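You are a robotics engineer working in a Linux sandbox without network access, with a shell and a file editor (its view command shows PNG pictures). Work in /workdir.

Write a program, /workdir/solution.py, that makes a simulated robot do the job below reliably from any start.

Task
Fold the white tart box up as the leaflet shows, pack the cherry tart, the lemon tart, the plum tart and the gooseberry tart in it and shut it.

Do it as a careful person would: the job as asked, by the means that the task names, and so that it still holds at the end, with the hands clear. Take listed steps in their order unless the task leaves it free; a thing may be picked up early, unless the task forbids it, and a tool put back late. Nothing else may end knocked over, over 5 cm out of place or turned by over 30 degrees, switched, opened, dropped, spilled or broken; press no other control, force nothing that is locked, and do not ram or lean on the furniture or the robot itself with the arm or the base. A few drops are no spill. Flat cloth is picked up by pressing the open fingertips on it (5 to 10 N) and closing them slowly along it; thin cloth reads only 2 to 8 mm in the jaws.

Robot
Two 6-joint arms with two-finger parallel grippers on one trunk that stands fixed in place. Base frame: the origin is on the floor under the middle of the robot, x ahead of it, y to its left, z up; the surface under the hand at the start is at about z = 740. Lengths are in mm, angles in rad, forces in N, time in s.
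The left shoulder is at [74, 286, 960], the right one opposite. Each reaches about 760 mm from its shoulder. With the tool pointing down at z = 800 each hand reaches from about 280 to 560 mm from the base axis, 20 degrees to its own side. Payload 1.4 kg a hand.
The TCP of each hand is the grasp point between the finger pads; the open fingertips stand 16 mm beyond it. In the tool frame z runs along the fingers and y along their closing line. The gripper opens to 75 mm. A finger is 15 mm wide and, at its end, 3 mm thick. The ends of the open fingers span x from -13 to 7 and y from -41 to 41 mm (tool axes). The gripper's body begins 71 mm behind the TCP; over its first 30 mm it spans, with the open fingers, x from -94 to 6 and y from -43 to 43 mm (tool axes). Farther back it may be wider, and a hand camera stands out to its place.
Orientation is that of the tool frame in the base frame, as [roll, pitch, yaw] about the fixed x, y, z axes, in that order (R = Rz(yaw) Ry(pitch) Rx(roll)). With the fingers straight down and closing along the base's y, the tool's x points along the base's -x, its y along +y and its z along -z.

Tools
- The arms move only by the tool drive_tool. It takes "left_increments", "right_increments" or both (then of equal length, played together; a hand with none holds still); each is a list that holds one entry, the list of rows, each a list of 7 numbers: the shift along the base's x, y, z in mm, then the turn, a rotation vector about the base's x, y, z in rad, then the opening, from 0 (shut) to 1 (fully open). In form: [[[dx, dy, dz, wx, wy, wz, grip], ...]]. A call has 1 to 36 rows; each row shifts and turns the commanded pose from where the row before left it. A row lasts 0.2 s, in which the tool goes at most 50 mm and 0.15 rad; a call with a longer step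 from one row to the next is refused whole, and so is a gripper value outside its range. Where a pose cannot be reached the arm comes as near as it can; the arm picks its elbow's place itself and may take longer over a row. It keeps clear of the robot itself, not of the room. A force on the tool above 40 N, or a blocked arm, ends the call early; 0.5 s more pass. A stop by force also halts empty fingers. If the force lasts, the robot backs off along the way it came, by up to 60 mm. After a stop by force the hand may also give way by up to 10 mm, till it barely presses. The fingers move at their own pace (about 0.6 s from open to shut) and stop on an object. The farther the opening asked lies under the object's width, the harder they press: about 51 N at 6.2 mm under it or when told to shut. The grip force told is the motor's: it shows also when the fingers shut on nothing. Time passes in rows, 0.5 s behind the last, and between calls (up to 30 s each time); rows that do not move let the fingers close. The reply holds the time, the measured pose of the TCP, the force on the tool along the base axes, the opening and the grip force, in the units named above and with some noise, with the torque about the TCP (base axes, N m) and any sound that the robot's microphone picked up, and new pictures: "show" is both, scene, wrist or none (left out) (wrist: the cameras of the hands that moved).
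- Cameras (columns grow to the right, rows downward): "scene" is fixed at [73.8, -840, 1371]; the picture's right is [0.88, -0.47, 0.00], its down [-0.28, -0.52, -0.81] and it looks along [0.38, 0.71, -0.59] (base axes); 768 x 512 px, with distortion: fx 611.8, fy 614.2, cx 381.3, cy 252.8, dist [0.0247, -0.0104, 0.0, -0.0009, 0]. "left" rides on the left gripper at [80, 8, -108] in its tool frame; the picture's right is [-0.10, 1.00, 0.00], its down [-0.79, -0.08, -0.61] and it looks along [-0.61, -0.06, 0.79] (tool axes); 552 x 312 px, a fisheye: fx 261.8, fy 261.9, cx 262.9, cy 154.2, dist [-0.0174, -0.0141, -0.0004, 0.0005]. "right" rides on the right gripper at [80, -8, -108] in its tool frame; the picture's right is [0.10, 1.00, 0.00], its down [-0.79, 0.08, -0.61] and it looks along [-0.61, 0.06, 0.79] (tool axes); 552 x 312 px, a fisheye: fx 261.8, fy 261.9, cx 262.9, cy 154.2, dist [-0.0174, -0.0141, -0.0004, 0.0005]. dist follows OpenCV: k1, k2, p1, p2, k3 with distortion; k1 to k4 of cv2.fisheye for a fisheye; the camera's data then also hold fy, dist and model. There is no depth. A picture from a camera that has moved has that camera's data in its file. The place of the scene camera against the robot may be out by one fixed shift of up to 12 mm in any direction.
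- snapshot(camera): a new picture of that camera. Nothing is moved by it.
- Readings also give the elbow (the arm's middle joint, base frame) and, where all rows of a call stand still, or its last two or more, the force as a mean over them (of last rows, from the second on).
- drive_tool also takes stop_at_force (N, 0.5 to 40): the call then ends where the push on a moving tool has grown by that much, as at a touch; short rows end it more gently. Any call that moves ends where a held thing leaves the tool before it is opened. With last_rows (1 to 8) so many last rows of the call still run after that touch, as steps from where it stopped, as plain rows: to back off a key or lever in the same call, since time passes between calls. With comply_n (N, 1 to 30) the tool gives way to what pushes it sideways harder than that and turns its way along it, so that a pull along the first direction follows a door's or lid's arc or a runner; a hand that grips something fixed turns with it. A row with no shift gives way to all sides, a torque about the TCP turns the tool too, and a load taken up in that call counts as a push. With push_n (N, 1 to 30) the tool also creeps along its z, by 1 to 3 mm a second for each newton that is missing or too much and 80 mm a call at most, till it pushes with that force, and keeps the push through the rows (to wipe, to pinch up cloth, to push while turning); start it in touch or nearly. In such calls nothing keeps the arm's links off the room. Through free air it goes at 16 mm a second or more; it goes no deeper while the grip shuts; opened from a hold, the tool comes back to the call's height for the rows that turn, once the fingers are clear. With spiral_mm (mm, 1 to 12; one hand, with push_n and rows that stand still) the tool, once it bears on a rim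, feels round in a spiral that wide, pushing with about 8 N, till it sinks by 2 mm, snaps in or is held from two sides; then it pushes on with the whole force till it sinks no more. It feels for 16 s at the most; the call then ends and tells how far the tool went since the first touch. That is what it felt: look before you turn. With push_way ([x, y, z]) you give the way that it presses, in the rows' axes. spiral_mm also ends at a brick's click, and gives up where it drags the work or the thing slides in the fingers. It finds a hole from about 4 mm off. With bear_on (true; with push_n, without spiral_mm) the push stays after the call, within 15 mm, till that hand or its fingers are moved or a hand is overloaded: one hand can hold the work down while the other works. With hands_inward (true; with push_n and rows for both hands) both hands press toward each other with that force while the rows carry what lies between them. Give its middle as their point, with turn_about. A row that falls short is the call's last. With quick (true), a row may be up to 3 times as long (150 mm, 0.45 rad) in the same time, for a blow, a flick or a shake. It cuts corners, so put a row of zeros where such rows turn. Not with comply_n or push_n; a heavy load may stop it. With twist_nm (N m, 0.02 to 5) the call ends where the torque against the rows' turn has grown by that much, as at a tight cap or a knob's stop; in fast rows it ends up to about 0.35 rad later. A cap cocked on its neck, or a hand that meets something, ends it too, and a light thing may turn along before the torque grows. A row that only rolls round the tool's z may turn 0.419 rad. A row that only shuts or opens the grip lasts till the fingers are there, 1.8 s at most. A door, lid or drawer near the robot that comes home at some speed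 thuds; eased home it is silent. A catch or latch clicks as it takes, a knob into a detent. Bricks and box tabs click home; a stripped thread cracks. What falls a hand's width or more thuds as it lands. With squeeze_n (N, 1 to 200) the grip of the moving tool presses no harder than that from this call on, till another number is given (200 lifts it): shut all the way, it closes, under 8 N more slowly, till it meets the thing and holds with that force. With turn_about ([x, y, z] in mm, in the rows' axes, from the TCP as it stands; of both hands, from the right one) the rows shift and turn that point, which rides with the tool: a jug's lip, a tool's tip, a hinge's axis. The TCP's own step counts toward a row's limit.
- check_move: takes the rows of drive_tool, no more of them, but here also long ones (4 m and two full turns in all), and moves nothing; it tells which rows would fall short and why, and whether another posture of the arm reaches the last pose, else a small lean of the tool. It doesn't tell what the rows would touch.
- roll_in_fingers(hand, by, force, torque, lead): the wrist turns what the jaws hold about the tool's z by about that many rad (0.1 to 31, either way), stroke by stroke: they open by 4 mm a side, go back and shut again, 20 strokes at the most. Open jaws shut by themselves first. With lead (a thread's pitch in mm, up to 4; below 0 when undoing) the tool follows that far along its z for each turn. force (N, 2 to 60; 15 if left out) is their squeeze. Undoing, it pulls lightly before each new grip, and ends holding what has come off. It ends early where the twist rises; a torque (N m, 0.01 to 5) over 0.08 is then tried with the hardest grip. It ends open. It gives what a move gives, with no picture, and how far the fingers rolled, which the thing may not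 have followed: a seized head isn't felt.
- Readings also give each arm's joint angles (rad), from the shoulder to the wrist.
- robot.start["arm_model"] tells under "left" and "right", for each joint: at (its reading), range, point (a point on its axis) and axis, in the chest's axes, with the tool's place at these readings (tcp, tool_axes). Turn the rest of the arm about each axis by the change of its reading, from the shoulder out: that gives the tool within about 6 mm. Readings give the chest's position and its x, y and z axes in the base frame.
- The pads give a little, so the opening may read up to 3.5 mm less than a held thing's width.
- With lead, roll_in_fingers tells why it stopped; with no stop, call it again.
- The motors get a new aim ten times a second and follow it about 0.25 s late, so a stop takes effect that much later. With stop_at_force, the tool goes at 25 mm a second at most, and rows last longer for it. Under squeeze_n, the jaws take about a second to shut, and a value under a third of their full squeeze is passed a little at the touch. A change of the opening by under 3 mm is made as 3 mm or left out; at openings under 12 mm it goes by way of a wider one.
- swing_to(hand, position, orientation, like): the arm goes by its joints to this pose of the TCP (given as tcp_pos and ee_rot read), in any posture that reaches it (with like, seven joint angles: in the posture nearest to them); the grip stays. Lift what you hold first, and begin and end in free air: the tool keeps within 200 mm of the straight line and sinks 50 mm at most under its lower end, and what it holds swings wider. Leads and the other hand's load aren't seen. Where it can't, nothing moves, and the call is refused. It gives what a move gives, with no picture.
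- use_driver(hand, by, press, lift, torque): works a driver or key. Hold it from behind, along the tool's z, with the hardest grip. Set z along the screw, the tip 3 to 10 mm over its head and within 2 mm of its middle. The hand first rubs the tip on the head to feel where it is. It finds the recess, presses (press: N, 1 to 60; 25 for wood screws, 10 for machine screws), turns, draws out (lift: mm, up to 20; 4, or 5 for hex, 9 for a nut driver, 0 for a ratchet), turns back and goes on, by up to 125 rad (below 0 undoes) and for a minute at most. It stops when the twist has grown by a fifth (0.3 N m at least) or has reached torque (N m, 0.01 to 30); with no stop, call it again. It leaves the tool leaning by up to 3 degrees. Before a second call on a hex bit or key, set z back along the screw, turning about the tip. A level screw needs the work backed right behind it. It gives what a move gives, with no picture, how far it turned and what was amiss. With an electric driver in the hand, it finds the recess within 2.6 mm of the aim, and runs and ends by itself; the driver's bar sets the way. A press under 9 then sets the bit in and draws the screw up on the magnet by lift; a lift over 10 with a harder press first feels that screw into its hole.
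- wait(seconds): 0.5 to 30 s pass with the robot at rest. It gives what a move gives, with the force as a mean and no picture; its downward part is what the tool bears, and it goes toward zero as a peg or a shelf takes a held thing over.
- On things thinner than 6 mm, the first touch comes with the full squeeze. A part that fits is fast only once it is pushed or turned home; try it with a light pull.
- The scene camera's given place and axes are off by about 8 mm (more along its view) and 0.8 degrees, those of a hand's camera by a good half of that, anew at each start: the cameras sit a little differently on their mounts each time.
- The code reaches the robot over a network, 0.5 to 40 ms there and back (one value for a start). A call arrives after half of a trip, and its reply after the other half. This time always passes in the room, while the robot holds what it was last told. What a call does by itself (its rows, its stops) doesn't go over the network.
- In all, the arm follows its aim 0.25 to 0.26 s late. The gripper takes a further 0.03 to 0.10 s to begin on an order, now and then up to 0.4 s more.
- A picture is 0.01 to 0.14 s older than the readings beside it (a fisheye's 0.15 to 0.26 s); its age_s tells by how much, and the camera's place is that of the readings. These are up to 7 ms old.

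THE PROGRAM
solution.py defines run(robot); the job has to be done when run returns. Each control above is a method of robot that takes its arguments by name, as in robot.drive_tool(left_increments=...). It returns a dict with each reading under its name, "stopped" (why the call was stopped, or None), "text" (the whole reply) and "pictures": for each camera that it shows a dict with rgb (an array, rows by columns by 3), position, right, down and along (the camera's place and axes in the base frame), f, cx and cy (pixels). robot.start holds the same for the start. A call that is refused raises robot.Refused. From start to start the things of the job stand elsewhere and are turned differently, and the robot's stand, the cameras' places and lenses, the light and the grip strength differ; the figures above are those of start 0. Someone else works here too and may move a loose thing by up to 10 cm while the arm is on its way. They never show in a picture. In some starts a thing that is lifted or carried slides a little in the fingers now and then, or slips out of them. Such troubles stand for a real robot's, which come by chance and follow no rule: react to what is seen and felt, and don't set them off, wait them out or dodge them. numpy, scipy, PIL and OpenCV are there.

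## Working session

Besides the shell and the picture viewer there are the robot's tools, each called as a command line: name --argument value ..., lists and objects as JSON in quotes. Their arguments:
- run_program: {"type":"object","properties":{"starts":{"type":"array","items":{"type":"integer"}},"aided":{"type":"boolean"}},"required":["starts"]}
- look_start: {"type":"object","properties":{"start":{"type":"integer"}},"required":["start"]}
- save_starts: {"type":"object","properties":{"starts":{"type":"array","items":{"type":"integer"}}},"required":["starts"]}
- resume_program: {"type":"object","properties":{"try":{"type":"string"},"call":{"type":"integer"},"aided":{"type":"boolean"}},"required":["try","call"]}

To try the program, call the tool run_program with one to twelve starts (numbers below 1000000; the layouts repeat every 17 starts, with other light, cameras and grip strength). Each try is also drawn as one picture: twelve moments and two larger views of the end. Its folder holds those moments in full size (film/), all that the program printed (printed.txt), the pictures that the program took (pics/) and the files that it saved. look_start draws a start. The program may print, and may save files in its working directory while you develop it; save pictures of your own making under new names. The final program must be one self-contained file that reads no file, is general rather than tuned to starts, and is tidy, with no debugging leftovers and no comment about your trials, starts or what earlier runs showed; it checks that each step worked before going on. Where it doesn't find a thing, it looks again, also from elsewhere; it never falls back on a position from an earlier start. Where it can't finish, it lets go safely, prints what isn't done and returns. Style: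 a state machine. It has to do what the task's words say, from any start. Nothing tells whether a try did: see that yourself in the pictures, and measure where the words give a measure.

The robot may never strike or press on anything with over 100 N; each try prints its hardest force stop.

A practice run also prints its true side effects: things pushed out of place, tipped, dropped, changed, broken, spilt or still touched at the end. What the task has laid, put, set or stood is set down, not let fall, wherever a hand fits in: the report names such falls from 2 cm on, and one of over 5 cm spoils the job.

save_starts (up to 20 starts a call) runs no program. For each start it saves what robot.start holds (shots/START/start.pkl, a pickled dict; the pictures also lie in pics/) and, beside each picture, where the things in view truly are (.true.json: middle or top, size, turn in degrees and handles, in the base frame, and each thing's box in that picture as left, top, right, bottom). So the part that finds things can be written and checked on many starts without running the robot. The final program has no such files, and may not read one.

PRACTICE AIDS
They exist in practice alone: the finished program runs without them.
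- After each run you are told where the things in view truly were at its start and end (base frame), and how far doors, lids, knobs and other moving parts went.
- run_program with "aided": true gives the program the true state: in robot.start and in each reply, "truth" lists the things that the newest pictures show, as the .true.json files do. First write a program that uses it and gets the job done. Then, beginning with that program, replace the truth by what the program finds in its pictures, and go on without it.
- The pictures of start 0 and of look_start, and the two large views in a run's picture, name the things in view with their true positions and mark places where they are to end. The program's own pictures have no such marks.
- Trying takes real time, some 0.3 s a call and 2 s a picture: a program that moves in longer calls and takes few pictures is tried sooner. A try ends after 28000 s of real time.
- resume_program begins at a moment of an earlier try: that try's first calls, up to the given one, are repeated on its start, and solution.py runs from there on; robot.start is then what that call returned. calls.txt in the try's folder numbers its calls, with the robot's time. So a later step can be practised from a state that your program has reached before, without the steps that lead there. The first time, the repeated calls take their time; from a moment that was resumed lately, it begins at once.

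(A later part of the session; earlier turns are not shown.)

```bash
cd /workdir/w; cat src/e_job.py src/c_move.py
```

```text
# ---------------------------------------------------------------- planning and looking

def gap(a, b):
    """The least distance between the hulls of the two arms, each in several postures."""
    return (cdist(a.reshape(-1, 3), b.reshape(-1, 3))
            - np.tile(HULL_RADIUS, len(a))[:, None] - np.tile(HULL_RADIUS, len(b))).min()


def beyond(*parts):
    return np.linalg.norm(np.maximum(parts, 0), axis=0)


TRAVEL_HEIGHTS = (110, 165, 220, 275)
CARTON_LOOKOUTS = ((400, 190), (340, 230), (440, 170))
TABLE_LOOKOUTS = ((350, 200, -10, -20), (260, 300, 0, -20), (450, 380, 0, 20), (400, 230, -10, 0),
                  (350, 420, 15, -20), (480, 250, 0, 30), (380, 300, -25, 10))


class Worker(Rig):
    """Chooses among plans, travels between them, and looks for the carton and the tarts."""

    def __init__(self, robot):
        super().__init__(robot)
        self.carton_seen = False
        self.cramped = False
        self.unmoved = False
        self.rounds = 0

    def clearance(self, arm, hulls, touched=(), tart=None):
        """The least distance from an arm in these postures to its shoulder, the leaflet, the tarts and the carton."""
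        x, y, z = np.moveaxis(hulls, -1, 0)
        gaps = [self.table.from_leaflet(hulls) + 15,
                beyond(np.hypot(x - arm.root[0], y - arm.root[1]) - 62, 860 - z) + 99 * (HULL_LINK > 0),
                z - TABLE + 99 * (HULL[:, 5] != 0) + 8]
        gaps += [beyond(np.hypot(x - foot[0], y - foot[1]) - TART_RADIUS, z - foot[2] - TART_HEIGHT) + 6
                 for name, foot in self.table.feet().items() if name != tart]
        return min((np.array(gaps) - HULL_RADIUS).min(), self.box.gap(hulls, touched))

    def room(self, plan):
        """The least margin, roughly in mm, that a plan keeps to the arm's limits and to what is around."""
        arm, least, hulls, told = self.arms[plan.hand], 40, [], []
        for way in plan.ways():
            q, torque, room = arm.solve(way)
            least = min(least, room)
            if least < 0:
                return least
            hulls.append(arm.hull(q, way.opening))
            told += [arm.hull(arm.told(q, torque), way.opening)] if torque.any() else []
        plan.hulls = np.array(hulls + told)
        trunk = beyond(plan.hulls[..., 0] - 170, np.abs(plan.hulls[..., 2] - 825) - 40) - HULL_RADIUS
        return min(least, trunk.min(), self.clearance(arm, np.array(hulls), plan.touched, getattr(plan, 'tart', None)))

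    def ranked(self, plans):
        return sorted((x for x in ((self.room(p), p) for p in plans) if x[0] > 0), key=lambda x: -x[0])

    def accept(self, options, enough):
        """The best option of the first group that has one with room enough, or else the best of all."""
        most, best = 0, None
        for group in options:
            most, best = max([(most, best)] + list(group), key=lambda x: x[0])
            if most > enough:
                break
        if not best:
            self.cramped = True
            raise Upset
        return best

    def choose(self, groups, enough=12):
        return self.accept((self.ranked(group) for group in groups), enough)

    def choose_pair(self, helpers, groups, enough=12):
        """Plans for a helping hand and a working hand that leave room for each other."""
        helping = functools.cache(lambda hand: self.ranked(helpers(hand)))
        return self.accept(([(min(room, spare, gap(helper.hulls, plan.hulls)), (helper, plan))
                             for room, plan in self.ranked(group)[:6] for spare, helper in helping(other(plan.hand))]
                            for group in groups), enough)

    def above(self, hand, way, height):
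        """The way point lifted to a height, and drawn back as far as the arm needs for that."""
        way = way._replace(at=way.at + Z * max(0, TABLE + height - way.at[2]), force=np.zeros(3))
        inward = unit((self.arms[hand].root - way.at) * (1, 1, 0))
        for back, lean in sorted(itertools.product(range(0, 130, 10), range(0, 41, 4)), key=lambda x: x[0] + 3 * x[1]):
            drawn = way._replace(at=way.at + back * inward, R=turn(np.cross(Z, inward), lean) @ way.R)
            if self.arms[hand].solve(drawn)[2] > 6:
                return drawn
        return way

    def passage(self, hand, start, goal):
        """The two ends of a swing that is high enough to clear the carton."""
        arm, options = self.arms[hand], []
        for height in TRAVEL_HEIGHTS:
            ends = [self.above(hand, way, height) for way in (start, goal)]
            hulls = [arm.hull(q, OPEN) for q in np.linspace(*(arm.solve(way)[0] for way in ends), 14)]
            options.append((self.box.gap(np.array(hulls), ()), ends))
            if options[-1][0] > 32:
                break
        return max(options, key=lambda x: x[0])[1]

    def go(self, goals):
        now = {h: self.arms[h].here(goals[h].point) for h in goals}
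        if any(np.linalg.norm(now[h].at - g.at) > 45 or np.linalg.norm(rotvec(now[h].R @ g.R.T)) > 0.5
               for h, g in goals.items()):
            ends = {h: self.passage(h, now[h], g) for h, g in goals.items()}
            self.follow({h: [ends[h][0]] for h in goals})
            self.swing({h: ends[h][1] for h in goals})
        self.follow({h: [g, g] for h, g in goals.items()})

    def park(self, *hands):
        goals = {h: Way(vec(290, 400 * arm.side, 960), ori(0, 10), OPEN) for h, arm in self.arms.items()
                 if h in hands and (arm.tcp[2] < 950 or arm.tcp[1] * arm.side < 350)}
        if goals:
            self.go(goals)

    def withdraw(self):
        """Lifts the hands off whatever they are at."""
        self.follow({h: [self.above(h, arm.here(), 110)] for h, arm in self.arms.items()}, squeeze_n=self.squeeze())

    def squeeze(self):
        return TART_SQUEEZE if any(arm.holding for arm in self.arms.values()) else 200

    def back_off(self, goals):
        """Takes hands that were stopped into free air, and finds out where their commands stand."""
        self.swing(goals)
        self.settle(goals)

    def lookout(self, hand, x, y, yaw, pitch):
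        arm = self.arms[hand]
        for height in (200, 250, 300):
            way = self.above(hand, Way(vec(x, y, TABLE), ori(yaw * arm.side, pitch), OPEN), height)
            if self.box.gap(arm.hull(arm.solve(way)[0], OPEN)[None], ()) > 60:
                break
        return way

    def look(self, hand):
        """Takes a picture and finds the carton in it; upsets the step if it is not about where it was thought to be."""
        box, view = self.box, self.view(hand)
        before = copy.copy(box)
        if not box.see_carton(hand, view, FAIR_FIT if self.unmoved else GOOD_FIT):
            box.search({hand: view}, 70, 16)
            if not box.see_carton(hand, view):
                box.origin, box.R = before.origin, before.R
                self.carton_seen = False
        if not self.carton_seen or np.linalg.norm(box.origin - before.origin) > 30 or abs(box.yaw - before.yaw) > 10:
            raise Upset
        return view

    def survey(self, reach, twist):
        """Finds the carton anew, from high up and with both cameras."""
        box = self.box
        for x, y in CARTON_LOOKOUTS:
            self.go({h: self.lookout(h, x, box.at(0, -60, 0)[1] + y * a.side, -10, 0) for h, a in self.arms.items()})
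            views, before = {h: self.view(h) for h in HANDS}, copy.copy(box)
            box.search(views, reach, twist)
            self.carton_seen = any([box.see_carton(h, views[h]) for h in HANDS])
            if self.carton_seen:
                self.unmoved = np.linalg.norm(box.origin - before.origin) < 8 and abs(box.yaw - before.yaw) < 3
                return self.park(*HANDS)
            box.origin, box.R = before.origin, before.R
        raise Trouble('the carton is not to be seen')

    def find_tarts(self, chart=False):
        """Looks over the table from more and more places, until all tarts that are not packed have been seen."""
        table, best = self.table, {}
        wanted = [name for name in FILLINGS if name not in self.table.packed]
        aside, self.rounds = (0, 1, -1)[self.rounds % 3], self.rounds + 1
        for count, (x, y, yaw, pitch) in enumerate(TABLE_LOOKOUTS):
            self.go({h: self.lookout(h, x, (y + 45 * abs(aside)) * a.side, yaw + 20 * aside, pitch)
                     for h, a in self.arms.items()})
            for hand in HANDS:
                view = self.view(hand)
                if chart:
                    table.chart(hand, view)
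                for name in wanted:
                    foot, score = table.match(hand, view, name, vec(480, 0, TABLE), 620)
                    if score > best.get(name, (0.4,))[0]:
                        best[name] = score, foot
            if count >= 3 * chart and len(best) == len(wanted) and min(score for score, _ in best.values()) > 0.65:
                break
        table.tarts = {name: foot for name, (_, foot) in best.items()}
        self.park(*HANDS)

    def spot_tart(self, hand, name):
        """Finds a tart near its known place in a new picture; gives how far it was from there."""
        table, view = self.table, self.view(hand)
        before = table.tarts.pop(name)
        foot, score = table.match(hand, view, name, before, 130)
        if score < 0.4:
            raise Upset
        table.tarts[name] = foot
        return np.linalg.norm(foot - before)

    def in_carton(self, foot):
        return np.abs((foot - self.box.origin) @ self.box.R)[:2].max() < 75

    def count_packed(self, hand, view):
        """Notes which tarts stand in their slots, and where the others in the carton are."""
        for name in FILLINGS:
            foot, score = self.table.match(hand, view, name, self.box.at(0, 0, CARD), 75)
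            if score > 0.28 and self.in_carton(foot):
                spot = (foot - self.box.origin) @ self.box.R
                self.table.packed.pop(name, None)
                self.table.tarts[name] = foot
                if cdist([spot], SLOTS).min() < 9:
                    self.table.packed[name] = spot
                    del self.table.tarts[name]


# ---------------------------------------------------------------- moving

def between(a, b, step, twist):
    """How many rows it takes from one way point to the next."""
    return max(1, int(np.ceil(max(
        np.linalg.norm(b.at - a.at) / step, np.linalg.norm(rotvec(b.R @ a.R.T)) / twist,
        np.linalg.norm(b.force - a.force) / 2.5))))


def blend(a, b, share):
    return Way(a.at + (b.at - a.at) * share, rot(rotvec(b.R @ a.R.T) * share) @ a.R, b.opening,
               a.force + (b.force - a.force) * share, b.point)


def by_point(way, point):
    """The same way point, told by another spot of the tool."""
    return way._replace(at=way.at + way.R @ (point - way.point), point=point)


class Rig:
    """The robot's two arms and cameras."""

    def __init__(self, robot):
        self.robot = robot
        self.arms = {h: Arm(h, robot.start) for h in HANDS}
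        self.box = Tracker(self.arms, robot.start)
        self.table = Table(self.box)
        self.clicks = 0
        self.slipped = False

    def take(self, reply):
        for arm in self.arms.values():
            arm.read(reply)
        self.clicks += str(reply.get('heard')).count('click')
        return reply

    def drive(self, ways, **options):
        """Drives one row to each way point; tells whether all were played."""
        rows = {h: [] for h in ways}
        for i in range(max(len(w) for w in ways.values())):
            steps = {h: self.arms[h].row(w[min(i, len(w) - 1)]) for h, w in ways.items()}
            parts = 1 + int(max(max(np.linalg.norm(s[:3]) / 49, np.linalg.norm(s[3:6]) / 0.148) for s in steps.values()))
            for h, step in steps.items():
                rows[h] += [np.r_[step[:6] / parts, step[6]].tolist()] * parts
        for first in range(0, len(rows[h]), 36):
            calls = {h + '_increments': [rows[h][first:first + 36]] for h in ways}
            reply = self.take(self.robot.drive_tool(**calls, show='none', **options))
            if reply['stopped'] or 'out of reach' in reply['text']:
                self.halt(ways, reply['stopped'])
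                return False
        return True

    def halt(self, moving, reason):
        """A stop leaves both hands slack, so one that was pressing takes that up again."""
        pressing = {h: [arm.here()] for h, arm in self.arms.items() if reason and h not in moving and arm.force.any()}
        for h in HANDS if reason else moving:
            self.arms[h].let_go()
        if pressing:
            self.follow(pressing)
        self.slipped = 'left the tool' in str(reason)

    def follow(self, paths, step=30.0, twist=0.11, **options):
        """Takes the hands along straight lines through their way points, in step with each other."""
        rows = {h: [] for h in paths}
        now = {h: self.arms[h].here() for h in paths}
        for i in range(max(len(p) for p in paths.values())):
            goals = {h: p[min(i, len(p) - 1)] for h, p in paths.items()}
            now = {h: by_point(now[h], goals[h].point) for h in paths}
            count = max(between(now[h], goals[h], step, twist) for h in paths)
            for h in paths:
                rows[h] += [blend(now[h], goals[h], (k + 1) / count) for k in range(count)]
            now = goals
        return self.drive(rows, **options)

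    def insist(self, paths, **options):
        """Follows way points, and does so again if it was only the card slipping in the jaws that stopped it."""
        for _ in range(3):
            if self.follow(paths, **options):
                return True
            if not self.slipped:
                break
        return False

    def push_along(self, hand, ways, most, **options):
        """Follows way points against a load, pushing harder, up to `most`, wherever the tool falls short."""
        extra = np.zeros(3)
        for way in ways:
            for _ in range(3):
                force = way.force + extra
                force *= min(1, most / (np.linalg.norm(force) + 1e-6))
                if not self.insist({hand: [way._replace(force=force)]}, step=8, **options):
                    return False
                miss, wanting = self.arms[hand].shortfall(way)
                extra = force - way.force + 0.7 * wanting * min(1, 5 / np.linalg.norm(wanting))
                if np.linalg.norm(miss) < 5:
                    break
        return True

    def swing(self, goals):
        """Takes the hands to their goals by even turns of the joints."""
        ends = {h: (self.arms[h].aim + self.arms[h].offset, self.arms[h].solve(g)[0]) for h, g in goals.items()}
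        pace = vec(0.06, 0.06, 0.07, 0.09, 0.11, 0.11)
        count = 1 + int(max(np.linalg.norm((b - a) / pace) for a, b in ends.values()))
        return self.drive({h: [Way(*self.arms[h].forward(q)[:2], goals[h].opening, point=np.zeros(3))
                               for q in np.linspace(a, b, count + 1)[1:]] for h, (a, b) in ends.items()})

    def view(self, hand):
        view = View(self.robot.snapshot(camera=hand)['pictures'][hand], self.box.screens(hand, self.table.in_slots().values()))
        self.box.forget_play(hand)
        self.box.see_fingers(hand, view)
        return view

    def settle(self, goals):
        """Brings hands that are in free air right to their way points."""
        self.follow({h: [goal] for h, goal in goals.items()})
        for _ in range(3):
            if max([self.arms[h].correct() for h in goals]) < 1.0:
                break
            self.drive({h: [goal] for h, goal in goals.items()})
```

```bash
cd /workdir/w; cat src/d_plan.py; cat x7.py
```

```text
# ---------------------------------------------------------------- ways of working the card

SIDES = ('far side', 'near side')
EARS = ('far back ear', 'far front ear', 'near back ear', 'near front ear')
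WINGS = ('far wing', 'near wing')
BEND_TO = {'side': 149, 'rim': 161, 'wing': 157, 'flap': 114}


def rest_angle(bent):
    """Where a crease comes to rest after it has been bent this far."""
    return max(0.0, 0.55 * bent - 5)


def fold_steps(length, inside, start, most, end):
    """Fold angle, roll and opening while the outer finger turns a panel over, the inner one standing `inside`."""
    height, roll, stuck, steps = length * sin(start), 0.0, True, []
    for angle in np.arange(start, end, 2.0):
        edge = vec(inside + length * cos(angle), length * sin(angle))
        on_face = np.degrees(np.arctan2(27 * sin(angle) + 1.5, inside + 27 * cos(angle)))
        if angle - roll < 90:
            stuck = stuck and np.hypot(*edge) > height + 5 and angle - roll <= 60
            if stuck:
                wanted = np.degrees(np.arctan2(edge[1], edge[0]) - np.arcsin(height / np.hypot(*edge)))
                if wanted > most and angle - roll < 50:
                    break
                stuck = wanted <= most
                roll = min(wanted, most)
            else:
                roll = min(most, max(roll, min(roll + 1.5, on_face)))
            width = edge @ vec(cos(roll), sin(roll))
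        else:
            roll = min(roll + 1.5, most, on_face)
            width = inside * sin(angle) / sin(angle - roll)
            if inside * sin(roll) / sin(angle - roll) < 14 or edge @ vec(cos(roll), sin(roll)) < 4:
                break
        steps.append((angle, roll, width + 1.5 * sin(min(angle, 90))))
    return steps


def reach_and_bend(box, name):
    """How far a panel reaches from its crease and how far it is bent; the rim counts with the inner wall."""
    names = ['rim', 'inner'] if name == 'rim' else [name]
    return sum(PANELS[n].length for n in names) - 3 * (name == 'rim'), sum(box[n] for n in names)


class Bite:
    """One hand across a crease: the inner finger pins the card down, the outer one turns the panel over."""

    def __init__(self, box, name, hand, along, flip, pitch, most):
        self.name, self.hand, self.variant = name, hand, (hand, along, flip, pitch, most)
        panel, (length, start) = PANELS[name], reach_and_bend(box, name)
        self.touched = [p.name for p in FOLDS if panel.index in p.chain] + [n for n in PANELS if 'ear' in n and name == 'rim']
        start = np.clip(start, 0, 80)
        flat, self.attempt = start < 7, (name, hand, along, flip, pitch, start // 7)
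        out, axis = box.R @ panel.out, box.R @ panel.axis
        crease = box.at(panel.hinge * np.abs(panel.out) + along * np.abs(panel.axis) + Z * CARD)
        R = box.R @ ori(flip + 90 * abs(panel.out[0]), pitch)
        corner = 7 if pitch > 0 else -10
        if flat:
            R = turn(Z, 10 * np.sign(corner * np.cross(out, R[:, 0])[2])) @ R
        sense = np.sign(out @ R[:, 1])
        inside = min(OPEN - 4 - length * cos(start), length + 9)
        end = BEND_TO[name.split()[-1]]
        steps = fold_steps(length, inside, start, min(most, 24) if flat and name != 'rim' else most, end)
        self.reached = steps[-1][0]
        pinning, self.squeeze, lead = (25, 17, 12) if flat else (19, 10, 8) if start < 50 else (14, 14, 3)

        def way(roll, width, asked, press=0.0, lift=0.0, share=1.0, aside=0.0):
            pin = Way(crease - (inside + 1.5 - aside) * out + lift * Z, turn(axis, roll) @ R, asked,
                      -press * Z - press * np.clip(0.22 - roll / 120, 0, 0.22) * out,
                      vec(corner, -sense * (width / 2 + 1.5), 16))
            return by_point(pin, pin.point * (1, 2 * share - 1, 1))

        dip, aside = -4.0 if flat else -1.0, 10 * sin(start)
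        self.hover = way(0, OPEN, OPEN, lift=max(45, length * sin(start) + 20), aside=aside)
        self.near = way(dip, OPEN, OPEN, lift=11, aside=aside)
        self.land = [way(dip, OPEN, OPEN, lift=5), way(dip, OPEN, OPEN, 5, share=0.6),
                     way(dip, OPEN, OPEN, pinning, share=0.85)]
        asked, marks = OPEN, steps[:1]
        for step in steps:
            if abs(step[1] - marks[-1][1]) > 3.5 or marks[-1][2] - step[2] > 3.5 or step is steps[-1]:
                marks.append(step)
        self.work = [way(dip * part, steps[0][2], steps[0][2] - min(less, lead), pinning, share=0.85) for part, less in (
            (1, 4), (0.95, 4), (0.9, 4), (0.8, 8), (0.65, 8), (0.5, 12), (0.35, 12), (0.2, 12))[::1 if flat else 3]]
        for angle, roll, width in marks:
            wanted = width - np.interp(angle - roll, (25, 80), (lead, 1))
            if wanted < asked - 3:
                asked = wanted
            self.work.append(way(roll, width, asked, pinning))
        self.axis, self.out, self.crease, self.sense, self.corner = axis, out, crease, sense, corner
        if inside > length + 4 and end > 160:
            self.reached, grip = 180, inside - 29
            self.work += [way(12, grip + 1, grip, 12, share=0.6), way(6, grip, grip, 16, share=0.3),
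                          way(2, grip, grip, 18, share=0.15), way(1, grip, grip, 18, share=0.15)]
            marks = [(0, 17, 64), (0, 23, grip + 14), (0, 23, grip + 4), (0, 16, grip - 4), (0, 6, grip - 8)]
        else:
            marks = marks[::-3][::-1]
        self.leave = [way(roll, min(OPEN, width + 8), min(OPEN, width + 8), 12) for _, roll, width in marks[::-1]]
        self.leave += [way(0, OPEN, OPEN, 8), way(0, OPEN, OPEN, lift=5), way(0, OPEN, OPEN, lift=15, aside=aside),
                       way(0, OPEN, OPEN, lift=72, aside=aside)]

    def ways(self):
        return [self.hover, self.near, self.land[-1]] + self.work[::-3] + self.leave[::2]


def bites(box, names):
    along = {'side': (0, -30, 30, -60, 60), 'wing': (-232, -208, -258), 'flap': (0, -40, 40), 'rim': (0, -10, 10)}
    pitches = lambda name: (-5, 5) if reach_and_bend(box, name)[1] < 7 else (-5, 5, -20, 20)
    for most in (38, 33, 29, 22):
        yield [Bite(box, name, *variant, most) for name in names
               for variant in itertools.product(HANDS, along[name.split()[-1]], (0, 180), pitches(name))]


class Hold:
    """Shut fingers press the carton down."""
    touched = ()

    def __init__(self, box, hand, v, yaw, pitch, roll, force=12):
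        self.hand, self.variant = hand, (hand, v, yaw, pitch, roll, force)
        R = box.R @ turn(X, roll) @ ori(yaw, pitch)
        way = lambda lift, press=0: Way(box.at(0, v, CARD + lift), R, 0, -press * Z, vec(7 if pitch > 0 else -3, 0, 16))
        self.hover, self.near = way(75), way(10)
        self.take, self.leave = [way(0, 4), way(0, force)], [way(0), self.near, self.hover]

    def ways(self):
        return [self.hover, self.take[-1]]


def holds(box, hand, places, force=12):
    side = 1 if hand == 'left' else -1
    return [Hold(box, hand, v, side * yaw, pitch, -side * roll, force)
            for v, yaw, pitch, roll in itertools.product(places, (-70, -35, 0, 35), (5, 20), (0, 15, 28))]


class Carry:
    """The jaws take a side wall by its upper edge and slide the whole carton to another place."""

    def __init__(self, box, goal, name, hand, along, flip, pitch):
        self.hand, self.variant = hand, (name, hand, along, flip, pitch)
        side = PANELS[name]
        self.touched = tuple(PANELS)

        def way(share, opening, out=0.0, stand=max(box[name], 80)):
            twin = box.moved(share * (goal - box.origin), -share * box.yaw)
            at, R = twin.placed(name, (114 + out) * side.out + along * Y, {name: stand})
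            return Way(at, R @ turn(side.axis, -90) @ ori(90 + flip, pitch), opening, point=np.zeros(3))

        self.hover, self.near = way(0, OPEN, 70, box[name]), way(0, 30, 0, box[name])
        self.take = [self.near._replace(opening=0)] * 6
        self.work = [way(share, 0) for share in np.linspace(0, 1, 5)]
        self.leave = [way(1, 30)] * 3 + [way(1, 30, 45), way(1, OPEN, 70)]

    def ways(self):
        return [self.hover, self.near] + self.work + self.leave[-1:]


def carries(box, goal):
    sides = [name for name in SIDES if box[name] > 45]
    for places in ((15,), (-15, 45)):
        yield [Carry(box, goal, *variant) for variant in itertools.product(sides, HANDS, places, (0, 180), (-15, 0, 15, 30))]


class Brace:
    """The jaws take a side wall, stand it upright and press the carton down by it."""

    def __init__(self, box, name, hand, along, pitch):
        self.hand, self.variant = hand, (name, hand, along, pitch)
        side = PANELS[name]
        self.touched = (name,)

        def way(stand, opening, out=0.0, press=0.0):
            at, R = box.placed(name, (110 + out) * side.out + along * Y, {name: stand})
            return Way(at, R @ turn(side.axis, -90) @ ori(90, pitch), opening, -press * Z, np.zeros(3))

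        self.hover, self.near = way(box[name], OPEN, 70), way(box[name], 30)
        self.take = [self.near._replace(opening=0)] * 6 + [way(88, 0, 0, 4), way(92, 0, 0, 15)]
        self.ease = way(88, 0, 0, 15)
        self.leave = [way(85, 0)] + [way(85, 30)] * 3 + [way(85, 30, 45), way(85, OPEN, 70)]

    def ways(self):
        return [self.hover, self.near, self.take[-1], self.leave[-1]]


def braces(box, names, hand):
    return [Brace(box, name, hand, along, pitch) for name in names for along in (-15, -30) for pitch in (42, 50)]


class EarTwist:
    """The jaws take an ear by its upper edge and turn it about its crease."""

    def __init__(self, box, name, hand, flip, lean, upright, ahead):
        self.name, self.hand, self.variant = name, hand, (hand, flip, lean, upright, ahead)
        ear = PANELS[name]
        side = FOLDS[ear.parent - 1]
        self.touched = (name, side.name)
        down = -cos(lean) * side.out - sin(lean) * ear.out
        axes = np.array([np.cross(flip * Z, down), flip * Z, down]).T

        def way(angle, opening, lift=0.0, lead=0.0, stand=upright):
            at = box.placed(name, 132 * side.out + ear.hinge * Y + 33 * ear.out, {name: angle, side.name: stand})[0]
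            R = box.placed(name, ear.hinge, {name: angle + lead, side.name: stand})[1] @ axes
            return Way(at + lift * Z, R, opening, point=vec(-4, 0, 0))

        first, stand = np.clip(box[name], 0, 90), box[side.name]
        self.hover, self.near = (way(first, OPEN, 60, ahead, stand), way(first, 36, 0, ahead, stand))
        self.take = [way(first + ahead / 2, 0, 0, ahead / 2, stand)] * 6
        self.work = [way(angle, 0) for angle in np.linspace(first + ahead + 8, 152, 14)]
        self.leave = [way(angle, 0) for angle in (135, 120, 105, 90)] + [way(88, 30)] * 3 + [way(88, 30, 40),
                                                                                        way(88, OPEN, 60)]

    def ways(self):
        return [self.hover, self.near] + self.work[::-3] + self.leave[-1:]


def ear_twists(box, name):
    for ahead in (0, 18, 32):
        yield [EarTwist(box, name, *variant, ahead)
               for variant in itertools.product(HANDS, (1, -1), (0, 14, -14, 26), (78, 87))]


class Lift:
    """The jaws take a panel that stands up, and by it raise the wall that it hangs on."""

    def __init__(self, box, wall, name, hand, along, pitch, pivot, high):
        self.hand, self.variant = hand, (name, hand, along, pitch, pivot, high)
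        self.touched = [p.name for p in FOLDS if INDEX[wall] in p.chain]
        panel, first, bent = PANELS[name], box[wall], box[name]
        least, weight = (42, 4.5) if wall == 'front' else (85, 1.8)

        def way(raised, bent, opening, out=0.0, pull=0.0):
            spot = along * np.abs(panel.axis) + panel.hinge * np.abs(panel.out) + (panel.length - 20 + out) * panel.out
            at, R = box.placed(name, spot, {wall: raised, name: bent})
            normal = box.placed(wall, spot, {wall: raised})[1][:, 2]
            R = R @ turn(panel.axis, -90) @ ori(90 * abs(panel.out[0]), pitch + pivot * raised / high)
            return Way(at, R, opening, pull * normal, np.zeros(3))

        self.rest, last = rest_angle(high), min(bent, 1.45 * least + 5)
        self.hover, self.near = way(first, bent, OPEN, 65), way(first, bent, 34)
        self.take = [way(first, bent, 0)] * 6
        self.work = [way(first + (high - first) * k, bent + (least - bent) * k, 0, pull=weight * min(1, 3 * k))
                     for k in np.linspace(0, 1, 8)[1:]]
        self.leave = [way(raised, (last + least) / 2, 0) for raised in ((high + self.rest) / 2, self.rest - 5)]
        self.leave += [way(self.rest - 5, last, opening, out) for opening, out in [(34, 0)] * 3 + [(34, 45), (OPEN, 65)]]

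    def ways(self):
        return [self.hover, self.near] + self.work[::-3] + self.leave[-1:]


def lifts(box, wall):
    if wall == 'front':
        yield [Lift(box, wall, 'inner', 'left', u, pitch, 0, 62) for u in (0, -14, 14) for pitch in (5, 18, -10)]
    else:
        for high in (80, 66, 54):
            yield [Lift(box, wall, name, 'right', -232, pitch, end - pitch, high)
                   for name in ('near wing', 'far wing') for pitch in (5, 20) for end in (35, 52)]


class WallRoll:
    """One finger pushes the front wall upright, the other rolls the inner wall over the ears.

    The jaws then hold both walls together while the palm presses the tabs down into their slots.
    """
    touched = ('front', 'rim', 'inner', 'near front ear', 'far front ear', 'near side', 'far side')

    def __init__(self, box, hand, u, pitch):
        self.hand, self.variant = hand, (hand, u, pitch)
        crease = PANELS['front'].hinge[1]

        def way(inward, z, opening, lean, push=(0, 0), pitch=pitch):
            tip = vec(7 if pitch > 0 else -10, -(opening / 2 + 1.5), 16)
            return Way(box.at(u, crease - inward, z), box.R @ turn(X, -lean) @ ori(0, pitch), opening,
                       box.R @ vec(0, -push[0], push[1]), tip)

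        def behind(front, lean, push):
            return way(46.5 * cos(lean) - 48 * cos(front) - 2, 46.5 * sin(lean) + 48 * sin(front), 45, lean, push)

        front, tilt = box['front'], box['front'] + box['rim'] + box['inner'] - 90
        over = lambda a, off=42: way(off * sin(a) - 58 * cos(front), off * cos(a) + 1.5 + 58 * sin(front), 45, 42)
        self.hover, self.near = over(tilt - 14, 95)._replace(opening=OPEN), over(tilt - 22)
        self.stand = [over(a) for a in np.linspace(tilt, 45, 3)]
        self.stand += [behind(a, np.interp(a, (60, 88), (42, 33)), np.interp(a, (front, 65), (0, 4.5)) * vec(sin(a), cos(a)))
                       for a in np.linspace(front + 8, 88, 5)]
        self.stand += [way(39, 58, 43, 18, (3.5, -5))]
        self.roll = [way(38, 49, 41, 12, (3, -10)), way(33, 40, 35, 10, (2, -14)), way(27, 32, 28, 6, (1, -14)),
                     way(18, 26, 19, 2, (0, -8))]
        self.pinch = [way(9.5, 24, 9.5, 0, (0, -4))._replace(opening=0)] * 8
        tilted = by_point(way(9.5, 30, 9.5, 0, pitch=-28)._replace(opening=0), PALM)
        press = lambda force, opening: Way(tilted.at * (1, 1, 0) + (TABLE + 55) * Z, tilted.R, opening, -force * Z, PALM)
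        self.tilt = [tilted, press(10, 0), press(21, 0)]
        self.press = 3 * [press(*step) for step in ((27, 0), (28, 9.6), (30, 13), (30, 0), (6, 0))]
        self.leave = [tilted._replace(opening=opening) for opening in (13, 30, 30)]
        self.leave += [way(20, 72, 31, 0, pitch=-15), way(42, 110, OPEN, 0)]
        if tilt > 42:
            low = behind(front - 14, 42, (0, 0))
            self.near, self.stand[:3] = low._replace(at=low.at - 25 * low.R[:, 2]), [low]
            self.hover = low._replace(at=low.at - 60 * low.R[:, 2] + 25 * Z, opening=OPEN)
        if front > 80:
            self.hover, self.near, self.stand, self.roll = self.leave[-1], self.leave[-2], [], []

    def ways(self):
        return [self.hover, self.near] + self.stand[::2] + self.roll[::2] + self.pinch[:1] + self.press[2:3] + self.leave[-2:]


def wall_rolls(box):
    yield [WallRoll(box, 'left', -50, pitch) for pitch in (-5, 5, -15)]


class Stop:
    """Two fingertips stand against the front wall, so that the carton cannot slide away."""
    touched = ('front', 'rim', 'inner', 'near front ear', 'far front ear')

    def __init__(self, box, hand, yaw, pitch, roll):
        self.hand, self.variant = hand, (hand, yaw, pitch, roll)
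        R = box.R @ turn(Y, roll) @ ori(yaw, pitch)
        way = lambda v, z: Way(box.at(0, v, z), R, 50, point=vec(7 if pitch < 0 else -13, 0, 16))
        self.hover, self.near, self.press = way(118, 95)._replace(opening=OPEN), way(104, 38), way(90, 38)
        self.leave = [self.near, way(150, 60), way(160, 130)]

    def ways(self):
        return [self.hover, self.press, self.leave[-1]]


def stops(box, hand):
    return [Stop(box, hand, yaw, pitch, roll) for yaw, pitch in ((90, -25), (90, -35), (-90, 50)) for roll in (0, -8)]


class LidPush:
    """A fingertip pushes the lid from behind: first to stand the back wall up, later to bring the lid over.

    For that the jaws are open, and the rear finger ends against the back wall.
    """
    touched = ('back', 'lid', 'flap', 'near wing', 'far wing')

    def __init__(self, box, shutting, hand, pitch):
        self.hand, self.variant = hand, (hand, pitch)
        opening = OPEN * shutting

        def way(back, lid, along, lean, off=0.0, push=0.0):
            at, R = box.placed('lid', vec(0, -135.8 - along, -1.5 - off), {'back': back, 'lid': lid})
            return Way(at, box.R @ turn(X, lean) @ ori(0, pitch), opening, push * R[:, 2], vec(0, opening / 2 + 2, 16))

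        back, lid = box['back'], box['lid']
        if shutting:
            self.hover, self.near = way(back, lid, 175, 40, 45), way(back, lid, 100, 45, 25)
            self.work = [way(back + (90 - back) * k, max(lid, 28 * k), 90 - 36 * k, 45 - 3 * k, 8 - 8 * k, 2 * k)
                         for k in np.linspace(0, 1, 5)]
            self.work += [way(*step, 0, 2.5) for step in ((90, 42, 55, 42), (90, 52, 60, 40), (89, 59, 63, 39))
                          if step[1] > lid]
            self.home = way(88, 65, 67, 39.5, 0, 2)
            self.leave = [self.home._replace(at=self.home.at + box.R @ vec(0, -25, up), force=0 * Z) for up in (15, 90)]
        else:
            self.near = way(back, lid, 178, 35, 25)
            self.hover = self.near._replace(at=self.near.at + box.R @ vec(0, -15, 70))
            self.work = [way(back + 4, lid, 152, 35, 14)] + [
                way(a, lid + 15 * k, 150 - 35 * k, 35, 14 - 14 * k, 1.5)
                for a, k in zip(np.linspace(back + 14, 88, 5), np.linspace(0, 1, 5))]
            self.home = way(91, 34, 85, 30, 0, 3)
            self.leave = [way(90, 25, 100, 33), way(70, 20, 125, 38), way(42, 15, 150, 42, 10), way(42, 15, 200, 35, 30)]

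    def ways(self):
        return [self.hover, self.near] + self.work[::2] + [self.home, self.leave[-1]]


def lid_pushes(box, shutting):
    yield [LidPush(box, shutting, 'right', pitch) for pitch in (5, 20, -10)]


class Tuck:
    """One finger brings the lid down while the other bends the flap in behind the front wall."""
    touched = tuple(PANELS)

    def __init__(self, box, hand, pitch):
        self.hand, self.variant = hand, (hand, pitch)
        flap = min(box['flap'], 85)

        def way(lid, flap, lever, down=0.0, inward=0.0, off=0.0):
            folds = {'back': 88, 'lid': lid, 'flap': flap}
            upper = box.placed('lid', vec(0, -271, -1.5 - off), folds)[0]
            lower = box.placed('flap', vec(0, -298.8 - lever, -1.5 - off), folds)[0]
            _, v, z = (upper - lower) @ box.R
            R = box.R @ turn(X, -np.degrees(np.arctan2(z, -v))) @ ori(0, pitch)
            return Way((upper + lower) / 2, R, min(np.hypot(v, z), OPEN), box.R @ vec(0, -inward, -down),
                       vec(7 if pitch > 0 else -10, 0, 16))

        self.near = way(62, flap, 44, off=10)._replace(opening=OPEN)
        self.hover = self.near._replace(at=self.near.at + box.R @ vec(0, 10, 30))
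        self.work = [way(68, flap + 3, 37, 1), way(69, (flap + 110) / 2, 33, 1.5, 1.5), way(70, 110, 28, 1.5, 3.5),
                     way(76, 108, 26, 2, 3.5), way(80, 102, 25, 3, 3)]
        last = way(80, 92, 25, off=3)
        self.leave = [last._replace(at=last.at + box.R @ vec(0, v, z)) for v, z in ((0, 0), (6, 12), (20, 60))]

    def ways(self):
        return [self.hover] + self.work[::2] + self.leave[-1:]


def tucks(box):
    yield [Tuck(box, 'left', pitch) for pitch in (5, 18, -10)]


class LidPress:
    """Shut fingertips press the lid home."""
    touched = tuple(PANELS)

    def __init__(self, box, hand, yaw, pitch):
        self.hand, self.variant = hand, (hand, yaw, pitch)
        way = lambda z, press=0: Way(box.at(0, 55, z), box.R @ ori(yaw, pitch), 0, -press * Z, vec(7, 0, 16))
        self.hover, self.near = way(150)._replace(opening=OPEN), way(90)
        self.work = [way(72, 3), way(62, 4), way(55, 4)]
        self.leave = [way(56), way(75), way(110), self.hover]

    def ways(self):
        return [self.hover, self.work[-1]]


def lid_presses(box):
    yield [LidPress(box, 'left', yaw, pitch) for yaw in (0, -35) for pitch in (5, 20)]


GRIP = vec(-3, 0, 0)
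SLOTS = [vec(u, v, CARD) for v in (-38, 26) for u in (33, -33)]


class Grasp:
    """The jaws stand on both sides of a tart's rim, to take it or to set it down."""
    touched = ()

    def __init__(self, foot, name, hand, yaw, pitch, opening, grip=GRIP):
        self.foot, self.tart, self.hand, self.variant = foot, name, hand, (name, hand, yaw, pitch, opening)
        R = ori(yaw, pitch)
        way = lambda up, back=0: Way(foot + (TART_HEIGHT + up) * Z - back * R[:, 2], R, opening, point=grip)
        boxed = opening < OPEN
        self.hover, self.near, self.down = way(50 + 20 * boxed, 50), way(36 + 32 * boxed), way(0)

    def ways(self):
        return [self.hover, self.near, blend(self.near, self.down, 0.7), self.down]


def grasps(foot, name, arm, pitch, opening, headings=(0, -25, 25, -50, 50, -90, 90)):
    """Grasps whose heading is told from the line between the arm's root and the tart."""
    x, y, _ = foot - arm.root
    return [Grasp(foot, name, arm.name, np.degrees(np.arctan2(y, x)) + heading, pitch, opening) for heading in headings]


def boxed_grasps(box, foot, name, arm, pitch):
    return [Grasp(foot, name, arm.name, box.yaw + yaw + more, pitch, 64) for yaw in (45, -45, 135, -135)
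            for more in (0, -15, 15)]
from x6 import *
from multiprocessing import Pool
def one(run):
    L=list(first_looks(run)); tb=table_of(run); old=tb.near_edge(); J=np.zeros((2,len(tb.cells)-2)); per=[]
    for n,hand,box,pic,T,fr in L[6:]:
        view=View(pic,box.screens(hand,[])); tb.box=box
        pixels,tint=tb.pixels(hand,view,tb.cells),tb.tint(hand,view)
        clear=view.sample(view.hidden,pixels,1)<0.1
        red,yellow=(view.sample(cv2.blur(tint[...,k],(3,3)),pixels) for k in (0,1))
        carton=np.zeros(clear.shape,np.uint8)
        for outline in box.outlines(): cv2.fillConvexPoly(carton,np.int32((outline-tb.cells[0,0])[:,1::-1]/CELL+0.5),1)
        clear&=cv2.dilate(carton,np.ones((7,7)))==0
        wood=clear&(np.abs(red-0.8*yellow)<0.2)&(red+yellow>-0.4)
        both=wood[2:]&clear[:-2]
        jump=np.hypot(red[2:]-red[:-2],yellow[2:]-yellow[:-2])>0.1
        j=np.array([(jump&both).sum(1),both.sum(1)]); J+=j
        s=(j[0]/(j[1]+25))[:42]; per.append('%d:%.2f'%(tb.cells[1+s.argmax(),0,0],s.max()))
    s=(J[0]/(J[1]+60))[:42]; k=s.argmax(); rest=np.r_[s[:max(k-3,0)],0],np.r_[s[k+4:],0]
    b=T['box']; d=L[-1][2].origin[0]-b['centre'][0]
    return '%2d %s old %d new %d s %.2f others %.2f %.2f d%+.0f true~%d | %s'%(int(run.split('start')[1])%17,run[9:],old,tb.cells[1+k,0,0],s[k],rest[0].max(),rest[1].max(),d,tb.cells[1+k,0,0]-d,' '.join(per[:4]))
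if __name__=='__main__':
    with Pool(2) as p: print('\n'.join(sorted(p.map(one,[os.path.basename(d) for d in glob.glob('/workdir/runs/087*')+glob.glob('/workdir/runs/092*')]))))
```

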